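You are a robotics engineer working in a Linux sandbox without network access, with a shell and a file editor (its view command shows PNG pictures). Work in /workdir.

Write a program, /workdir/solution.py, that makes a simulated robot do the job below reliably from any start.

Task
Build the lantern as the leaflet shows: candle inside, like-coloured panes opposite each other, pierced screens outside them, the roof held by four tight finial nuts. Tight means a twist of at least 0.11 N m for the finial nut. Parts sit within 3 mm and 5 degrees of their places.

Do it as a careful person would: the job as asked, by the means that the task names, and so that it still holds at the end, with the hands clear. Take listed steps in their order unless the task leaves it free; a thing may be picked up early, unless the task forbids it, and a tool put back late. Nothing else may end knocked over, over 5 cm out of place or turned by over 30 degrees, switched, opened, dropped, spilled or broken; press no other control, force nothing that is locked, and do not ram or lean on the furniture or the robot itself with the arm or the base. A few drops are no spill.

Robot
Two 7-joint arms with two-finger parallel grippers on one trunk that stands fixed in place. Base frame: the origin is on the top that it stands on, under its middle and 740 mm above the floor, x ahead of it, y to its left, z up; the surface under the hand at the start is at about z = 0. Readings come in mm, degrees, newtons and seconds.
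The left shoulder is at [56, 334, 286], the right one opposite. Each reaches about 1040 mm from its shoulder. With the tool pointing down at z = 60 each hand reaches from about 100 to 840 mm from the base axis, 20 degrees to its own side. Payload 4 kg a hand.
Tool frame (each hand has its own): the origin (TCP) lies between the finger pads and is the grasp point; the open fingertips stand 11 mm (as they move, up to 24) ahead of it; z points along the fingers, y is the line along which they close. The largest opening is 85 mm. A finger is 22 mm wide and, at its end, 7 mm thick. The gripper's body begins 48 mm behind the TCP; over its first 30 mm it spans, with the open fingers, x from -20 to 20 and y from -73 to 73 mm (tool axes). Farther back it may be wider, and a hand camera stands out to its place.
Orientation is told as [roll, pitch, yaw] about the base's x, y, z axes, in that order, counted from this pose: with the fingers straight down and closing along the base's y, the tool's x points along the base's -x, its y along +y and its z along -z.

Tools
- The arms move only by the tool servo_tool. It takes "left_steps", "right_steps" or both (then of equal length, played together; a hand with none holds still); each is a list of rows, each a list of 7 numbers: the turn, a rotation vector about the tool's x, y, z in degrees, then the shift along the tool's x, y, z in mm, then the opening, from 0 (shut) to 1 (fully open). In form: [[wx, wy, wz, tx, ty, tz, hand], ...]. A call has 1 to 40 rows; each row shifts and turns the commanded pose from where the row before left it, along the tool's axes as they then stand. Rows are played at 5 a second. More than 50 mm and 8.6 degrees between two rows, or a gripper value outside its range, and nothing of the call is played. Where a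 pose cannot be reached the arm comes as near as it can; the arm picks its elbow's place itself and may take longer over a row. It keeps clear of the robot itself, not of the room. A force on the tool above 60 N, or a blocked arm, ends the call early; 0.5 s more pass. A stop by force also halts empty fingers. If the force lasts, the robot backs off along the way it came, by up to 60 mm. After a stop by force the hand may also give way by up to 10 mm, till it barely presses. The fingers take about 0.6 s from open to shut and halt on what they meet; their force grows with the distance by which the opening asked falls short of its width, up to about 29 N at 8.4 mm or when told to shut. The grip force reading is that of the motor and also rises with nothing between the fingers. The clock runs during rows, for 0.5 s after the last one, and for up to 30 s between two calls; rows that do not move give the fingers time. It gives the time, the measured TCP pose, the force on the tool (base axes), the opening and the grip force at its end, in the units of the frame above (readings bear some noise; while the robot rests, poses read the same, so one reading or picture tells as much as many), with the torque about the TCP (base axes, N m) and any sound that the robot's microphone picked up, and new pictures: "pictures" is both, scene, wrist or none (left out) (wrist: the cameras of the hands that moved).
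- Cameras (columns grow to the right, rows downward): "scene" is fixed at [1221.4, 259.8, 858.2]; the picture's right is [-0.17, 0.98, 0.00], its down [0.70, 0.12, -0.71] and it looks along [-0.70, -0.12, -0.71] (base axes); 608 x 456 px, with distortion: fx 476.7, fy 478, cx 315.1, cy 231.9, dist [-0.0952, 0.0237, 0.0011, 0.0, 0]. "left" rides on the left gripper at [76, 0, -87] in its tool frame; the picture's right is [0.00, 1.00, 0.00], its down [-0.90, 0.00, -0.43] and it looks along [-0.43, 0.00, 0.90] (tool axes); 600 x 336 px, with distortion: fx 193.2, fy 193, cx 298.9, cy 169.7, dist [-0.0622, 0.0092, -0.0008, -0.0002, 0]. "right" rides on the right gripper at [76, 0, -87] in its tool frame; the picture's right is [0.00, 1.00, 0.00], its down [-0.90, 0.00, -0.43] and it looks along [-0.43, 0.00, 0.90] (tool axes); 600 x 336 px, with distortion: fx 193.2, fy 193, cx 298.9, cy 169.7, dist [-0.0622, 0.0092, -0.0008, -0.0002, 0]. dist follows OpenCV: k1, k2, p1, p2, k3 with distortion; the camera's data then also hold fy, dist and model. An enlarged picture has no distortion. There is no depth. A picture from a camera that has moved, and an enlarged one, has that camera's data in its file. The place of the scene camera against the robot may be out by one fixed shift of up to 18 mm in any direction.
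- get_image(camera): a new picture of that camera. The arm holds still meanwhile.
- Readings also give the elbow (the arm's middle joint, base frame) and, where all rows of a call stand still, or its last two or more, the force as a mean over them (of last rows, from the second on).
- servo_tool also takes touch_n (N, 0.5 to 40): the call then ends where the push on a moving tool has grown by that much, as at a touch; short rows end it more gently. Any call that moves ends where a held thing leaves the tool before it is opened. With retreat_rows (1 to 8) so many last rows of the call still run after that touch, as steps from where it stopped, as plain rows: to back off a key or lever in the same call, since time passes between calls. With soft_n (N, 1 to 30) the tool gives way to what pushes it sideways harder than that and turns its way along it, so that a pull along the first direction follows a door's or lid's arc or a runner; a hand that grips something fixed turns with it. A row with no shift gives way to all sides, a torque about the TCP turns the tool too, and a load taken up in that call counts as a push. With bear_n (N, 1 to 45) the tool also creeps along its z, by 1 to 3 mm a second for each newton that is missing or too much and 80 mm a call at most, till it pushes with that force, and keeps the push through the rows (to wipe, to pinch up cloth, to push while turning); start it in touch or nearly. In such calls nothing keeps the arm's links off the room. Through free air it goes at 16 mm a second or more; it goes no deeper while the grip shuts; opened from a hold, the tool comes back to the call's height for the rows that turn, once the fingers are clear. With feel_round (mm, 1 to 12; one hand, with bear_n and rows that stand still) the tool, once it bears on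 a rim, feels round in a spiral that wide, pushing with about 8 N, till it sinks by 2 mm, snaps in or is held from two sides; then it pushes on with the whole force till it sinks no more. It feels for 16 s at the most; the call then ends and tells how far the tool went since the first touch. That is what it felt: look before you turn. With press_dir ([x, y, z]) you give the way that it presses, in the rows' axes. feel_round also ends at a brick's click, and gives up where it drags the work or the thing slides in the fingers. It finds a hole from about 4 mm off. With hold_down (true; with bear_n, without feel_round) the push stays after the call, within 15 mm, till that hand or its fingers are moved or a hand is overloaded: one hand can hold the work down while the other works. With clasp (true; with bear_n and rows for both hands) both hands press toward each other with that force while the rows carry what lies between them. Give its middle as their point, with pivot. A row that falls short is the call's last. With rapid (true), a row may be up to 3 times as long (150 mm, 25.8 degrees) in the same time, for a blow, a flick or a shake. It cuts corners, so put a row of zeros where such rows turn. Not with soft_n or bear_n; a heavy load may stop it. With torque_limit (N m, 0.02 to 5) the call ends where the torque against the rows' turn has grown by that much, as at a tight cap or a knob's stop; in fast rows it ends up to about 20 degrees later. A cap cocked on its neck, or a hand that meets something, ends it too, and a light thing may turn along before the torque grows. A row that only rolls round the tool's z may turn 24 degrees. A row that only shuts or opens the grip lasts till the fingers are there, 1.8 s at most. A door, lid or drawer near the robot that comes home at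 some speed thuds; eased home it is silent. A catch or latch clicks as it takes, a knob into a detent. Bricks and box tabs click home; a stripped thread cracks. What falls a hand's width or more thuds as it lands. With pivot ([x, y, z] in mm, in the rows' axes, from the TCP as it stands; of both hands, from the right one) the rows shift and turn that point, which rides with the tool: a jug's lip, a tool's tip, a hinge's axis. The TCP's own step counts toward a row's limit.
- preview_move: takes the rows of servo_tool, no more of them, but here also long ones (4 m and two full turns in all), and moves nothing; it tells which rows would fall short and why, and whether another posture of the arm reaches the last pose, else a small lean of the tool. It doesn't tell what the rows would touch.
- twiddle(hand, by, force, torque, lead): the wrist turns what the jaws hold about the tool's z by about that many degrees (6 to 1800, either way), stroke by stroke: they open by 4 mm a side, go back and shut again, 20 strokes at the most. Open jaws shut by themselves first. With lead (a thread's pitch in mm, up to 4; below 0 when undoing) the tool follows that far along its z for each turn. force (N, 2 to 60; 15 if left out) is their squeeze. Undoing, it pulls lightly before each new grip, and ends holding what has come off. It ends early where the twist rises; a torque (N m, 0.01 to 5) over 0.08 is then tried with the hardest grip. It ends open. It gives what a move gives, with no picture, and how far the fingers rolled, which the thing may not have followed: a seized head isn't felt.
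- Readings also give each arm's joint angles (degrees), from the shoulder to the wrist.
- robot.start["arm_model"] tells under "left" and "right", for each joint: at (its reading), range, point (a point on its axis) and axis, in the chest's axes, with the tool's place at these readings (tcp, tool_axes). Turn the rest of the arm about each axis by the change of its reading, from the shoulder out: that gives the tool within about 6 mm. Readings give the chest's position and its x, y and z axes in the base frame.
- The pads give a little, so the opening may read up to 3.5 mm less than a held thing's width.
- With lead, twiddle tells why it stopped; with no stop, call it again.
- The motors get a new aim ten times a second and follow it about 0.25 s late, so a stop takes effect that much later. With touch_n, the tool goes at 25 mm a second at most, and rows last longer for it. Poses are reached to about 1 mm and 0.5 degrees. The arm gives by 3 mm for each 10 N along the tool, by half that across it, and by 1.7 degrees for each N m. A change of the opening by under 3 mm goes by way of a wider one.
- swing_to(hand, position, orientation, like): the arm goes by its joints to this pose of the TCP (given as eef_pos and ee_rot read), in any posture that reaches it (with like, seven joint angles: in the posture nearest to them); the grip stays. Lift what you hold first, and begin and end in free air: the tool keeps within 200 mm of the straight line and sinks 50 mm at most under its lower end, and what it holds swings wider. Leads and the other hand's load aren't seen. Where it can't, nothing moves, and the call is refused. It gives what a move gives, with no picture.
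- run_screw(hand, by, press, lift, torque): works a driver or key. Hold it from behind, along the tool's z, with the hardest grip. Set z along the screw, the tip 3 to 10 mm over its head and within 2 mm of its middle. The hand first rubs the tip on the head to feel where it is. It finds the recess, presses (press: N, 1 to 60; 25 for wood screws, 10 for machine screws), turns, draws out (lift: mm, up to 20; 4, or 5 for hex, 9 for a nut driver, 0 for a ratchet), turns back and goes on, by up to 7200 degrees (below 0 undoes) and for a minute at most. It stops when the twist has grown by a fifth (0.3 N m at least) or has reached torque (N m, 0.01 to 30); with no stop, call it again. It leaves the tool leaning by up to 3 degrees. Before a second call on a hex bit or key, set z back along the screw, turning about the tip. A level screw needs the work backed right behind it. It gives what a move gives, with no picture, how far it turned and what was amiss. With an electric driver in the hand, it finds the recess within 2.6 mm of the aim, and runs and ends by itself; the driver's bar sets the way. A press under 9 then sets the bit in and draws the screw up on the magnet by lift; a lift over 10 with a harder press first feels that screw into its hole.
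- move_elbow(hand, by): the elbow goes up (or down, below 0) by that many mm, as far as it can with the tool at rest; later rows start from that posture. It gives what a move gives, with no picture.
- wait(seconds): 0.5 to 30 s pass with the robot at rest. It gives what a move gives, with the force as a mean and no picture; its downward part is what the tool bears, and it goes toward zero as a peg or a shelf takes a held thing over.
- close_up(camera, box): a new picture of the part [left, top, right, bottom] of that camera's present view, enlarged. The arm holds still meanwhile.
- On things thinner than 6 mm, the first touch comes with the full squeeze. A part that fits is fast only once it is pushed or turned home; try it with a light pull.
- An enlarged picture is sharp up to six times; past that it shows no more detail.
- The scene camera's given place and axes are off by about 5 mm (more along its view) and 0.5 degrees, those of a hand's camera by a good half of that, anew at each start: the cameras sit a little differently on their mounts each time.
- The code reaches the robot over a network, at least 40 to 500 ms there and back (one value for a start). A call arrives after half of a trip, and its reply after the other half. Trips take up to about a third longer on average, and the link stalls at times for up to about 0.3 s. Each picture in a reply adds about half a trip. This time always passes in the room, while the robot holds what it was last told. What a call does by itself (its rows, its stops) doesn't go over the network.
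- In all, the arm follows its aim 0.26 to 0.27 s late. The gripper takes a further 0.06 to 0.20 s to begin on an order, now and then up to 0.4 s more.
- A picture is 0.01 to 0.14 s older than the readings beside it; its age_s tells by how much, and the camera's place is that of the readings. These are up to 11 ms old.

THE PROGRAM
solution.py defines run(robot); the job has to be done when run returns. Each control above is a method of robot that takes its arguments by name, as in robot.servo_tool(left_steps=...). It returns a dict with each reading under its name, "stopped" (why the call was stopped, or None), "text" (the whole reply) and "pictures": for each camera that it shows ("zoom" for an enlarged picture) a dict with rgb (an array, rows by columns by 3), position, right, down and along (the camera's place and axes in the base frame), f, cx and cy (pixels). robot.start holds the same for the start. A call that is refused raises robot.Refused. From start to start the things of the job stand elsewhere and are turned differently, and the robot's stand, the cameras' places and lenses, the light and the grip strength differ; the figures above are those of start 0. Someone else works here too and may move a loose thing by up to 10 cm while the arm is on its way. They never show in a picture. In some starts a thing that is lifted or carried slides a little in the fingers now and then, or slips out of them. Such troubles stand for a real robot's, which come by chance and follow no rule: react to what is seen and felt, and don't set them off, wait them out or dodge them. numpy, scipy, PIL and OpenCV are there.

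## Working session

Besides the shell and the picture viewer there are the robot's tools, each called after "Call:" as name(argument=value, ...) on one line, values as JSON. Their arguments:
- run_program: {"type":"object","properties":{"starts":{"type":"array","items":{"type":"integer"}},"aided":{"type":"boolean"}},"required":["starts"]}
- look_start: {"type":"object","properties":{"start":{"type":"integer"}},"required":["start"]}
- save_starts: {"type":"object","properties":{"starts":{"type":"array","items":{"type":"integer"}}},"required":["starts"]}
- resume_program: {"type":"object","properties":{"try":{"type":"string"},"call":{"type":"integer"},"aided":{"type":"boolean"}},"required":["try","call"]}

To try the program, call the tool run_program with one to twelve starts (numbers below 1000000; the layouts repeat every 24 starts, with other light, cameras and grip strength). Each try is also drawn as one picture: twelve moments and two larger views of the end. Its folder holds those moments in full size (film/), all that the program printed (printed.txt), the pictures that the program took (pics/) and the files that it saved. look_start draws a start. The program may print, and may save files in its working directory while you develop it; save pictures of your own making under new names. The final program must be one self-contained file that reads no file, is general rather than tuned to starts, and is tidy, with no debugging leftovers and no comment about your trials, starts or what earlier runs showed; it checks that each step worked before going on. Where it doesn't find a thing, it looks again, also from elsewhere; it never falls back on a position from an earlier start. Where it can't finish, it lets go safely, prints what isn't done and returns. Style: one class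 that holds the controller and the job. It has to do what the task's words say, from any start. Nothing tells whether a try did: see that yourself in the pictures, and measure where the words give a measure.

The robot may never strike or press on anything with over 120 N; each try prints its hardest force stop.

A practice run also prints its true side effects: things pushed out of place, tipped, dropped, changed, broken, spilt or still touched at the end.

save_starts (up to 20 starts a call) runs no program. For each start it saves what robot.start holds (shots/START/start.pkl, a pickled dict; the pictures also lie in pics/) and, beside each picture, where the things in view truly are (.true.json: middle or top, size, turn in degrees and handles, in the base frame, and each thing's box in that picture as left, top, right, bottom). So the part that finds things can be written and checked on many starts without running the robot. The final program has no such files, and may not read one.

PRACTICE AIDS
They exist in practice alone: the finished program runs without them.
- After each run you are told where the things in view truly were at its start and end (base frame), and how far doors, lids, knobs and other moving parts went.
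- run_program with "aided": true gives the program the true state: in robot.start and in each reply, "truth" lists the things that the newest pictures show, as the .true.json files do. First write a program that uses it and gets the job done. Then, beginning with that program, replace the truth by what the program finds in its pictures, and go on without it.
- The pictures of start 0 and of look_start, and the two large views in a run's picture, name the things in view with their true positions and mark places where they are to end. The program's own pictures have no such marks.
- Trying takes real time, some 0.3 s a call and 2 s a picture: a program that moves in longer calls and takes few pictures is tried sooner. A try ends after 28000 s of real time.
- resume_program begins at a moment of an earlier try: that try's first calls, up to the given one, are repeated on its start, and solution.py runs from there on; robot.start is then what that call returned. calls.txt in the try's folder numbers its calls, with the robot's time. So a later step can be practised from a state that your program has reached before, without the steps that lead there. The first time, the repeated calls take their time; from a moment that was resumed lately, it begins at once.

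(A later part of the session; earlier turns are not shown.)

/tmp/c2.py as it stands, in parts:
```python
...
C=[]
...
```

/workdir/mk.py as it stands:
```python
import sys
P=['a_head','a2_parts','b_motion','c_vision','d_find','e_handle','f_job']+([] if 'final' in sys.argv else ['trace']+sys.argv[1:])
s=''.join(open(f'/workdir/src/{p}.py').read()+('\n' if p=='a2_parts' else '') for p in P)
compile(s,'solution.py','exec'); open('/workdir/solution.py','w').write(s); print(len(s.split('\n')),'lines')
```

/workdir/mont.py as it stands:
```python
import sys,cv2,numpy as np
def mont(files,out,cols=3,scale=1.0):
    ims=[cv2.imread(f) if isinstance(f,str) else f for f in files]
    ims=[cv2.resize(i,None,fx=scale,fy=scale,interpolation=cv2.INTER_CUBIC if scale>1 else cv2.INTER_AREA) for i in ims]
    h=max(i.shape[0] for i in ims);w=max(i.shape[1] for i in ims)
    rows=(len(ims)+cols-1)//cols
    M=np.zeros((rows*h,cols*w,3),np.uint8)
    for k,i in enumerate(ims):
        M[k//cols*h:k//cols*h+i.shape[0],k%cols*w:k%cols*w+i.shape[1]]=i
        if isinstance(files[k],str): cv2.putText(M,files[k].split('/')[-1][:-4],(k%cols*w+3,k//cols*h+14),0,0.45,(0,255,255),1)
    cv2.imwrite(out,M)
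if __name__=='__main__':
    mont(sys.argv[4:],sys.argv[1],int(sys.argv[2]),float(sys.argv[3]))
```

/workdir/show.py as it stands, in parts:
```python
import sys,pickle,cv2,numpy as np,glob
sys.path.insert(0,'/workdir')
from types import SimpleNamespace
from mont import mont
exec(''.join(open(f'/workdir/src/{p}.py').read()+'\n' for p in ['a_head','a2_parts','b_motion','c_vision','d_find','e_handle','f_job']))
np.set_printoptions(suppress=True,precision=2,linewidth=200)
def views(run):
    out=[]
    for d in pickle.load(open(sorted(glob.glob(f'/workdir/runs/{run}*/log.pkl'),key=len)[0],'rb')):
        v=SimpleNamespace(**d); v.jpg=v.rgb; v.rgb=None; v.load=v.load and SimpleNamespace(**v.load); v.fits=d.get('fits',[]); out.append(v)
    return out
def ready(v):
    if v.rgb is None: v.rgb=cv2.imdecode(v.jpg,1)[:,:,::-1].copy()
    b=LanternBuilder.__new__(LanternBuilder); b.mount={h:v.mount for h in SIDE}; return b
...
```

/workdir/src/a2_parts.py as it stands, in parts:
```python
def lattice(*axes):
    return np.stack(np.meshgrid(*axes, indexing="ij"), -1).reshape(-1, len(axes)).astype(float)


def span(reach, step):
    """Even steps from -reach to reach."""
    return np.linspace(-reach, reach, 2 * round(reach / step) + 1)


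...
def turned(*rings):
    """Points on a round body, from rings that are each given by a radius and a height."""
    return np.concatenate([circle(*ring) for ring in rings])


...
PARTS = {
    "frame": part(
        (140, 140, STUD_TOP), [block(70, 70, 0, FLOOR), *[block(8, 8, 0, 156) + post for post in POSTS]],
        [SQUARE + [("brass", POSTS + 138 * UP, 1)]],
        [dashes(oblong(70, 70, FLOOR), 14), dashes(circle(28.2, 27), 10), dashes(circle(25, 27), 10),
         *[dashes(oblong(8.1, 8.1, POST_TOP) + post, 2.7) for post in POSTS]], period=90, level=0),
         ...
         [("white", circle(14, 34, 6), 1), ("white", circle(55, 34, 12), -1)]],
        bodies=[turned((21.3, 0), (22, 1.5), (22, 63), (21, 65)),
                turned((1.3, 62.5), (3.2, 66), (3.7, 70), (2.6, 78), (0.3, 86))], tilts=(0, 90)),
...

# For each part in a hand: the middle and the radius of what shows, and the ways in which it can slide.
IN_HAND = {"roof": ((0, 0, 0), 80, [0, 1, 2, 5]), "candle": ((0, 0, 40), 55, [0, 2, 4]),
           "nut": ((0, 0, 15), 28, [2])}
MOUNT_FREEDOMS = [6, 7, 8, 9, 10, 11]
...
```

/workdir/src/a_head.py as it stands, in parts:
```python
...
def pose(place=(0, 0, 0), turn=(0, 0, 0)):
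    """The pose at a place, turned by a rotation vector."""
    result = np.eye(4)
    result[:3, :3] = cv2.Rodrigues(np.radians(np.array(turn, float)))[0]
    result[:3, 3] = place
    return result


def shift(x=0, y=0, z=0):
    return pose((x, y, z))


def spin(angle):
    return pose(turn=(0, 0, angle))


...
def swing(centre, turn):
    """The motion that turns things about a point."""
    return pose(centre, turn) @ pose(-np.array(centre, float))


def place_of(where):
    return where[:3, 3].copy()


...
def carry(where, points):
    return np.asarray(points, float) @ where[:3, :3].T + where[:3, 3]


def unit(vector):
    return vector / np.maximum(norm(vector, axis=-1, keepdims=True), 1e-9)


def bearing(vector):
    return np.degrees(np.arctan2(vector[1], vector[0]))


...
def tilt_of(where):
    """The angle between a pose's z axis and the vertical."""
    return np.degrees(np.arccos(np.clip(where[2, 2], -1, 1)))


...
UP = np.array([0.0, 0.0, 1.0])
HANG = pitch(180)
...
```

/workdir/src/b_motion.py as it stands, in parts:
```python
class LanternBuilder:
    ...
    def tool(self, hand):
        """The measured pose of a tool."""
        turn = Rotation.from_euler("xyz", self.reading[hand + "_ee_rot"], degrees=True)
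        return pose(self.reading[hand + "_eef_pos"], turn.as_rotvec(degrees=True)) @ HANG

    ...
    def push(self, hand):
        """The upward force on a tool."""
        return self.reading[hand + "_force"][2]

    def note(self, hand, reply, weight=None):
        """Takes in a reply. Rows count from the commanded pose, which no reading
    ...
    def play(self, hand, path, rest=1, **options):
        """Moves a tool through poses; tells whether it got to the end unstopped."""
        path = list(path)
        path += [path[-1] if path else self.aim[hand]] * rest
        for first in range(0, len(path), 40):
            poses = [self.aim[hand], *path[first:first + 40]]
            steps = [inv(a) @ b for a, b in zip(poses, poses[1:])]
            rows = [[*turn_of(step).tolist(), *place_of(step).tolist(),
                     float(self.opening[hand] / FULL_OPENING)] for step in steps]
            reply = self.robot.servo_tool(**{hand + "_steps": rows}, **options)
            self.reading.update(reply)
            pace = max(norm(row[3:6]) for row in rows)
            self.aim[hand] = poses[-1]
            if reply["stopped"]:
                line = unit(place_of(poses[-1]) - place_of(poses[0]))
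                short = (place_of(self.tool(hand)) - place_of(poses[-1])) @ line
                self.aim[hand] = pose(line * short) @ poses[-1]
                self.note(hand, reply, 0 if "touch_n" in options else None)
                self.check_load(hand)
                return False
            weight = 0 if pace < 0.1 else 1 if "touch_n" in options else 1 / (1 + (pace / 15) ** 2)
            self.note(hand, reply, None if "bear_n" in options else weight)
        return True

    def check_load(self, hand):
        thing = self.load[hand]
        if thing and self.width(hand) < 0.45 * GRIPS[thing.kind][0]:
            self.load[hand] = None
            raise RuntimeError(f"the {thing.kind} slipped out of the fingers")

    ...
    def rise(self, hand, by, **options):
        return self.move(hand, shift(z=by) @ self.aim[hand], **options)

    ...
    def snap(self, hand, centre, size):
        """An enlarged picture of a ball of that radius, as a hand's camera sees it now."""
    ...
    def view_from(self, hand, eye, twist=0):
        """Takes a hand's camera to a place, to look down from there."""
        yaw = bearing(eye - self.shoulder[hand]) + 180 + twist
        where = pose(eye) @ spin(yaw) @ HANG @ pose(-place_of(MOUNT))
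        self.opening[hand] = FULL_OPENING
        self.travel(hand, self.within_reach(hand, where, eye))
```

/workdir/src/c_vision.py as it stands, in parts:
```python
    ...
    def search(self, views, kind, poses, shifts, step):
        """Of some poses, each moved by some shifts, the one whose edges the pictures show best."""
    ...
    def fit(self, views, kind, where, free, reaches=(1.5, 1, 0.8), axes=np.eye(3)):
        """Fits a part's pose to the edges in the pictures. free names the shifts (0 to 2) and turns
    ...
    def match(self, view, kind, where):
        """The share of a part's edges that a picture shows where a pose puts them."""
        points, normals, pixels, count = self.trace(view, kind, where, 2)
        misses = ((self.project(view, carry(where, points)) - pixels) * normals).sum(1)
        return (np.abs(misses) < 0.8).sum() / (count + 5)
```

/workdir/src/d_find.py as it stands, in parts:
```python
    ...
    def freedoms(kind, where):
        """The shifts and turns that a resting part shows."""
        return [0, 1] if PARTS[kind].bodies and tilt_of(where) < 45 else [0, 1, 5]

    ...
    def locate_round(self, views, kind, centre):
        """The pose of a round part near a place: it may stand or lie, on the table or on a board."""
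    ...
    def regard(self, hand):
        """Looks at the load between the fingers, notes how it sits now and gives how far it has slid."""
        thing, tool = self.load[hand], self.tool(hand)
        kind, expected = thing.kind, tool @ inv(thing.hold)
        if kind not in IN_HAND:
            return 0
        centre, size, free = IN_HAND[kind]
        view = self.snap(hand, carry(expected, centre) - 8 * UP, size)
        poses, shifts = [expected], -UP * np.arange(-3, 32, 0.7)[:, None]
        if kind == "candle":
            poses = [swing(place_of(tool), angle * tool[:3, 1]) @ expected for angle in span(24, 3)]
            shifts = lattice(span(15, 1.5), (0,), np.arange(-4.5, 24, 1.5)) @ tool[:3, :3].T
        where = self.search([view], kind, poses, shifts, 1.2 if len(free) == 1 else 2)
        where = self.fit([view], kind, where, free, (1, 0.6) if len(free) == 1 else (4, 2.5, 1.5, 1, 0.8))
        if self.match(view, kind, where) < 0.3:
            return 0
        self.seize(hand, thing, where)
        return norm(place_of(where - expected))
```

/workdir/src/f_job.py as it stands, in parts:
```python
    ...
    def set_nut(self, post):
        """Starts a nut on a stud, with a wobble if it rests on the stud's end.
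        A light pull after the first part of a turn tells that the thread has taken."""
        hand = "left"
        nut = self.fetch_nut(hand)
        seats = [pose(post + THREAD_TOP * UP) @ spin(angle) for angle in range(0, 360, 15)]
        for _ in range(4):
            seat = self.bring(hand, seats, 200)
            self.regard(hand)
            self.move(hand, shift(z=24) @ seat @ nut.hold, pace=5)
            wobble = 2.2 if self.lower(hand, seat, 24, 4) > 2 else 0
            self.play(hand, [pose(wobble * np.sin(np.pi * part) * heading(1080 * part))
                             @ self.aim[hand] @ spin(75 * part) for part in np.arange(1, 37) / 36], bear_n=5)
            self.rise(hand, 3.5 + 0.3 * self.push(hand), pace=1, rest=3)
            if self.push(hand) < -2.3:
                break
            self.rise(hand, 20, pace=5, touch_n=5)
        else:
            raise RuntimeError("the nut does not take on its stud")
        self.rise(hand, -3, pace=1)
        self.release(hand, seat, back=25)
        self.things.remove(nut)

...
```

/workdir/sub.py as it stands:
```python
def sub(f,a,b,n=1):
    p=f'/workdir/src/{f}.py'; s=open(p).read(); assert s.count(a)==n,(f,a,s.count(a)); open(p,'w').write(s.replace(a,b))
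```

```bash
cd /workdir && cat > /tmp/p1.py <<'EOF'
import sys; sys.path.insert(0,'/workdir')
from sub import sub
sub('a2_parts','turned((21.3, 0), (22, 1.5), (22, 63), (21, 65))','turned((21.8, 0), (22.5, 1.5), (22.5, 63), (21.5, 65))')
sub('a2_parts','''IN_HAND = {"roof": ((0, 0, 0), 80, [0, 1, 2, 5]), "candle": ((0, 0, 40), 55, [0, 2, 4]),
           "nut": ((0, 0, 15), 28, [2])}''','''IN_HAND = {"roof": (0, 80, [0, 1, 2, 5]), "candle": (40, 55, [0, 2, 4]), "nut": (15, 28, [2])}''')
sub('a2_parts','the middle and the radius of what shows','the height and the radius of what shows')
sub('d_find','''        centre, size, free = IN_HAND[kind]
        view = self.snap(hand, carry(expected, centre) - 8 * UP, size)
        poses, shifts = [expected], -UP * np.arange(-3, 32, 0.7)[:, None]
        if kind == "candle":
            poses = [swing(place_of(tool), angle * tool[:3, 1]) @ expected for angle in span(24, 3)]
            shifts = lattice(span(15, 1.5), (0,), np.arange(-4.5, 24, 1.5)) @ tool[:3, :3].T
        where = self.search([view], kind, poses, shifts, 1.2 if len(free) == 1 else 2)
        where = self.fit([view], kind, where, free, (1, 0.6) if len(free) == 1 else (4, 2.5, 1.5, 1, 0.8))
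''','''        height, size, free = IN_HAND[kind]
        view = self.snap(hand, carry(expected, height * UP) - 8 * UP, size)
        step, reaches = (1.2, (1, 0.6)) if kind == "nut" else (2, (3.5, 2.2, 1.5, 1, 0.8))
        where = self.search([view], kind, [expected], -UP * np.arange(-3, 32, 0.7)[:, None], step)
        where = self.fit([view], kind, where, free, reaches, spin(bearing(tool[:3, 1]) - 90)[:3, :3])
''')
sub('f_job','''            self.rise(hand, 3.5 + 0.3 * self.push(hand), pace=1, rest=3)
            if self.push(hand) < -2.3:
                break
            self.rise(hand, 20, pace=5, touch_n=5)
        else:
            raise RuntimeError("the nut does not take on its stud")
        self.rise(hand, -3, pace=1)
''','''            if not self.rise(hand, 20, pace=1, touch_n=4 + max(self.push(hand), 0)):
                break
        else:
            raise RuntimeError("the nut does not take on its stud")
''')
sub('b_motion','''                self.note(hand, reply, 0 if "touch_n" in options else None)
                self.check_load(hand)
                return False
            weight = 0 if pace < 0.1 else 1 if "touch_n" in options else 1 / (1 + (pace / 15) ** 2)
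            self.note(hand, reply, None if "bear_n" in options else weight)
        return True
''','''                self.note(hand, reply, 0 if "touch_n" in options else None)
            else:
                weight = 0 if pace < 0.1 else 1 if "touch_n" in options else 1 / (1 + (pace / 15) ** 2)
                self.note(hand, reply, None if "bear_n" in options else weight)
            self.check_load(hand)
            if reply["stopped"]:
                return False
        return True
''')
sub('b_motion','''        yaw = bearing(eye - self.shoulder[hand]) + 180 + twist
        where = pose(eye) @ spin(yaw) @ HANG''','''        out = (eye - self.shoulder[hand]) * (1 - UP)
        eye = eye + unit(out) * max(0.6 * eye[2] - norm(out), 0)
        where = pose(eye) @ spin(bearing(out) + 180 + twist) @ HANG''')
EOF
python3 /tmp/p1.py && python3 mk.py && cat > /tmp/c6.py <<'EOF'
import sys; sys.argv=['x']; sys.path.insert(0,'/workdir')
from show import *
import time
# re-check table localisation of the candle with the new model
for run in sorted(glob.glob('/workdir/runs/022_*'))+sorted(glob.glob('/workdir/runs/021_*')):
    try: V=views(run.split('/')[-1])
    except Exception: continue
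    V=[v for v in V if any(k=='candle' for k,_,_ in v.fits)]
    I=[v for v in V if 'inspect' in v.by]
    for a,b_ in zip(I[::2],I[1::2]):
        b=ready(a); ready(b_); t=[t for t in a.truth+b_.truth if 'candle' in t['name']]
        if not t: continue
        t=t[0]; w=b.locate_round([a,b_],'candle',np.array(t['centre'])*(1,1,0)+(6,-5,0))
        print(run[-12:],'tilt',t['tilt'],round(tilt_of(w)),'err',(carry(w,(0,0,43))-t['centre']).round(1),'m',[round(b.match(v,'candle',w),2) for v in (a,b_)],'old',[round(v.fits[-1][2],2) for v in (a,b_)])
    for v in V:
        if v.by[-3:][0]=='confirm' or 'confirm' in v.by:
            b=ready(v); t=[t for t in v.truth if 'candle' in t['name']]
            if not t: continue
            w0=v.fits[-1][1]; w=b.search([v],'candle',[shift(1.5,-1)@w0],lattice(span(4,1),span(4,1),(0,)),1.2); w=b.fit([v],'candle',w,b.freedoms('candle',w))
            print('      confirm',v.n,'err',(carry(w,(0,0,43))-t[0]['centre']).round(1),'old',(carry(w0,(0,0,43))-t[0]['centre']).round(1),round(b.match(v,'candle',w),2),round(v.fits[-1][2],2))
EOF
python3 /tmp/c6.py
```

```text
1218 lines
/022_start14 tilt 0 0 err [-0.8  0.1  0. ] m [np.float64(0.91), np.float64(0.75)] old [np.float64(0.88), np.float64(0.78)]
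      confirm 51 err [-1.1  0.2  0. ] old [-0.9 -0.2  0. ] 0.86 0.84
      confirm 55 err [-0.6 -0.1  0. ] old [-0.5 -0.2  0. ] 0.71 0.81
      confirm 67 err [-0.7  0.8  0. ] old [-0.5  0.6  0. ] 0.83 0.81
/022_start18 tilt 0 0 err [-0.1  0.7  0. ] m [np.float64(0.86), np.float64(0.31)] old [np.float64(0.86), np.float64(0.37)]
      confirm 50 err [-0.4  0.5  0. ] old [-0.1  0.   0. ] 0.79 0.76
      confirm 54 err [-1.2  0.8  0. ] old [-0.7  0.6  0. ] 0.81 0.75
      confirm 66 err [-0.3  0.5  0. ] old [-0.2  0.3  0. ] 0.81 0.85
s/022_start2 tilt 90 90 err [-0.2  0.1  0.5] m [np.float64(0.66), np.float64(0.75)] old [np.float64(0.78), np.float64(0.91)]
      confirm 51 err [0.2 0.2 0. ] old [ 0.1 -0.1  0. ] 0.79 0.7
      confirm 55 err [0.1 0.2 0. ] old [-0.1  0.   0. ] 0.6 0.53
      confirm 83 err [-0.2  0.1  0. ] old [-0.3 -0.1  0. ] 0.63 0.62
/022_start20 tilt 0 0 err [0.1 0.6 0. ] m [np.float64(0.89), np.float64(0.58)] old [np.float64(0.92), np.float64(0.82)]
      confirm 51 err [-0.9 -0.   0. ] old [-0.5 -0.1  0. ] 0.77 0.76
      confirm 55 err [-1.2 -0.4  0. ] old [-1.  -0.4  0. ] 0.67 0.66
      confirm 67 err [-1.4  1.   0. ] old [-1.2  0.8  0. ] 0.79 0.78
/022_start21 tilt 0 0 err [-0.   0.8  0. ] m [np.float64(0.76), np.float64(0.47)] old [np.float64(0.81), np.float64(0.6)]
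      confirm 51 err [-0.2  1.2  0. ] old [-0.2  0.8  0. ] 0.83 0.86
      confirm 55 err [-1.2  1.1  0. ] old [-0.9  0.3  0. ] 0.86 0.75
      confirm 67 err [-0.5  0.8  0. ] old [-0.3  0.5  0. ] 0.89 0.86
/022_start23 tilt 0 0 err [-0.1  1.1  0. ] m [np.float64(0.9), np.float64(0.36)] old [np.float64(0.9), np.float64(0.45)]
      confirm 50 err [-0.5  0.7  0. ] old [-0.4  0.3  0. ] 0.88 0.83
      confirm 54 err [-0.1  1.2  0. ] old [0.1 1.2 0. ] 0.88 0.76
      confirm 66 err [-0.5  1.1  0. ] old [-0.4  0.8  0. ] 0.79 0.83
s/022_start3 tilt 90 90 err [-0.1 -0.3  0.5] m [np.float64(0.78), np.float64(0.83)] old [np.float64(0.92), np.float64(0.88)]
      confirm 50 err [0.1 0.3 0. ] old [0.1 0.2 0. ] 0.73 0.74
      confirm 54 err [ 0.3 -0.2  0. ] old [ 0.6 -0.2  0. ] 0.73 0.63
      confirm 96 err [-0.4 -0.5  0. ] old [-0.2 -0.5  0. ] 0.71 0.71
s/022_start4 tilt 90 90 err [-0.  -0.5  0.5] m [np.float64(0.79), np.float64(0.79)] old [np.float64(0.92), np.float64(0.83)]
      confirm 51 err [ 0.2 -0.3  0. ] old [ 0.2 -0.1  0. ] 0.79 0.74
      confirm 55 err [-0.1 -0.2  0. ] old [-0.2 -0.1  0. ] 0.76 0.59
s/022_start5 tilt 0 0 err [-0.3 -0.   0. ] m [np.float64(0.83), np.float64(0.56)] old [np.float64(0.86), np.float64(0.7)]
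s/022_start5 tilt 90 90 err [0.5 0.2 0.5] m [np.float64(0.51), np.float64(0.64)] old [np.float64(0.85), np.float64(0.7)]
      confirm 51 err [-0.7  0.8  0. ] old [-0.6  0.3  0. ] 0.85 0.8
      confirm 55 err [-1.3  1.8  0. ] old [-0.8  1.3  0. ] 0.73 0.75
      confirm 69 err [ 0.8  0.3 -0. ] old [ 0.8  0.3 -0. ] 0.81 0.77
      confirm 73 err [ 0.7  0.2 -0. ] old [ 0.8  0.1 -0. ] 0.74 0.52
      confirm 101 err [-0.1  0.   0. ] old [-0.1 -0.1  0. ] 0.65 0.56
s/022_start6 tilt 90 90 err [0.5 0.4 0.5] m [np.float64(0.8), np.float64(0.58)] old [np.float64(0.91), np.float64(0.67)]
s/022_start6 tilt 90 90 err [-0.1  0.9  0.5] m [np.float64(0.78), np.float64(0.68)] old [np.float64(0.94), np.float64(0.69)]
      confirm 50 err [0.6 0.  0. ] old [0.6 0.2 0. ] 0.83 0.7
      confirm 54 err [0.6 0.3 0. ] old [0.6 0.4 0. ] 0.77 0.56
      confirm 67 err [0.1 1.1 0. ] old [0.1 1.2 0. ] 0.86 0.73
      confirm 71 err [0.4 0.7 0. ] old [0.4 0.7 0. ] 0.7 0.54
      confirm 92 err [ 0.9 -0.2  0. ] old [ 0.7 -0.5  0. ] 0.77 0.67
s/022_start7 tilt 90 90 err [0.1 0.5 0.5] m [np.float64(0.75), np.float64(0.78)] old [np.float64(0.94), np.float64(0.88)]
      confirm 50 err [0.6 0.9 0. ] old [0.5 1.  0. ] 0.76 0.7
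      confirm 54 err [0.5 0.8 0. ] old [0.5 0.7 0. ] 0.74 0.62
      confirm 82 err [ 0.5 -0.9  0. ] old [ 0.3 -0.7  0. ] 0.61 0.53
s/022_start9 tilt 90 90 err [-0.  -0.1  0.5] m [np.float64(0.77), np.float64(0.72)] old [np.float64(0.94), np.float64(0.78)]
s/022_start9 tilt 90 90 err [0.5 0.1 0.5] m [np.float64(0.64), np.float64(0.45)] old [np.float64(0.94), np.float64(0.37)]
      confirm 50 err [ 0.9 -0.3  0. ] old [ 1.  -0.3  0. ] 0.8 0.76
      confirm 54 err [0.9 0.7 0. ] old [1.  0.8 0. ] 0.75 0.62
      confirm 67 err [ 0.9 -0.4  0. ] old [ 0.8 -0.5  0. ] 0.81 0.78
      confirm 71 err [0.5 0.7 0. ] old [0.4 0.6 0. ] 0.74 0.6
      confirm 92 err [ 0.1 -0.8  0. ] old [-0.  -0.8  0. ] 0.64 0.62
```

```bash
cd /workdir && cat > /tmp/c7.py <<'EOF'
import sys; sys.path.insert(0,'/tmp')
from c2 import *
I=[];K=[]
for run in sorted(glob.glob('/workdir/runs/022_*')):
    V=[v for v in views(run.split('/')[-1]) if any(k=='candle' for k,_,_ in v.fits)]
    for v in V:
        t=[t for t in v.truth if 'candle' in t['name']]
        if t and 'regard' not in v.by and v.fits[-1][2]>.3: (I if 'inspect' in v.by else K).append((v,v.fits[-1][1],np.array(t[0]['centre'])))
kind='candle'
for r,h,c in ((22,65,1),(22.2,65,1),(22.2,65,.3),(22,66,1),(22.2,66,1),(22,67,1),(22.2,65.5,.5)):
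    PARTS[kind].bodies=[turned((r-.7,0),(r,1.5),(r,h-2*c),(r-c,h)),turned((1.3,62.5),(3.2,66),(3.7,70),(2.6,78),(0.3,86))]
    R=[]
    for v in C[::2]:
        b=ready(v); tool=v.tool
        w=b.fit([v],kind,v.W,[0,2,4],(3,2,1.5,1,.8),tool[:3,:3]); d=place_of(w-v.W)@tool[:3,:3]
        R.append((d[0],d[2],np.degrees(np.arcsin(np.cross(v.W[:3,2],w[:3,2])@tool[:3,1])),b.match(v,kind,w),abs(v.W[:3,2]@tool[:3,2])>.7))
    R=np.array(R); out=[]
    for S in (I,K):
        M=[]
        for v,w,t in S:
            b=ready(v); w=b.fit([v],kind,w,b.freedoms(kind,w)); M.append((b.match(v,kind,w),norm((carry(w,(0,0,43))-t)[:2])))
        out.append(np.mean(M,0))
    print(r,h,c,'top',np.median(R[R[:,4]>0],0)[:4],'side',np.median(R[R[:,4]==0],0)[:4],'table',out)
EOF
python3 /tmp/c7.py
```

```text
22 65 1 top [ 0.77 -2.71 -0.89  0.78] side [ 0.9  -1.05  0.68  0.74] table [array([0.77, 0.8 ]), array([0.74, 0.72])]
22.2 65 1 top [ 0.29 -2.13 -0.78  0.78] side [ 0.72 -0.68  0.4   0.75] table [array([0.79, 0.8 ]), array([0.76, 0.77])]
22.2 65 0.3 top [ 0.12 -1.27 -0.15  0.77] side [ 0.21 -0.65  0.17  0.72] table [array([0.79, 0.66]), array([0.77, 0.67])]
22 66 1 top [ 0.5  -1.01  0.14  0.75] side [-0.06 -0.82 -0.61  0.73] table [array([0.79, 0.7 ]), array([0.78, 0.65])]
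22.2 66 1 top [ 0.   -0.48  0.25  0.76] side [-0.29 -0.45 -0.93  0.74] table [array([0.79, 0.69]), array([0.77, 0.68])]
22 67 1 top [0.19 0.7  1.27 0.77] side [-1.13 -0.51 -2.82  0.62] table [array([0.72, 0.66]), array([0.74, 0.7 ])]
22.2 65.5 0.5 top [-0.02 -0.56  0.2   0.77] side [-0.08 -0.41 -0.36  0.74] table [array([0.79, 0.68]), array([0.77, 0.64])]
```

```bash
cd /workdir && python3 - <<'EOF'
from sub import sub
sub('a2_parts','turned((21.8, 0), (22.5, 1.5), (22.5, 63), (21.5, 65))','turned((21.5, 0), (22.2, 1.5), (22.2, 64.5), (21.7, 65.5))')
EOF
python3 mk.py && cp -r src src_v3
```

```text
1218 lines
```

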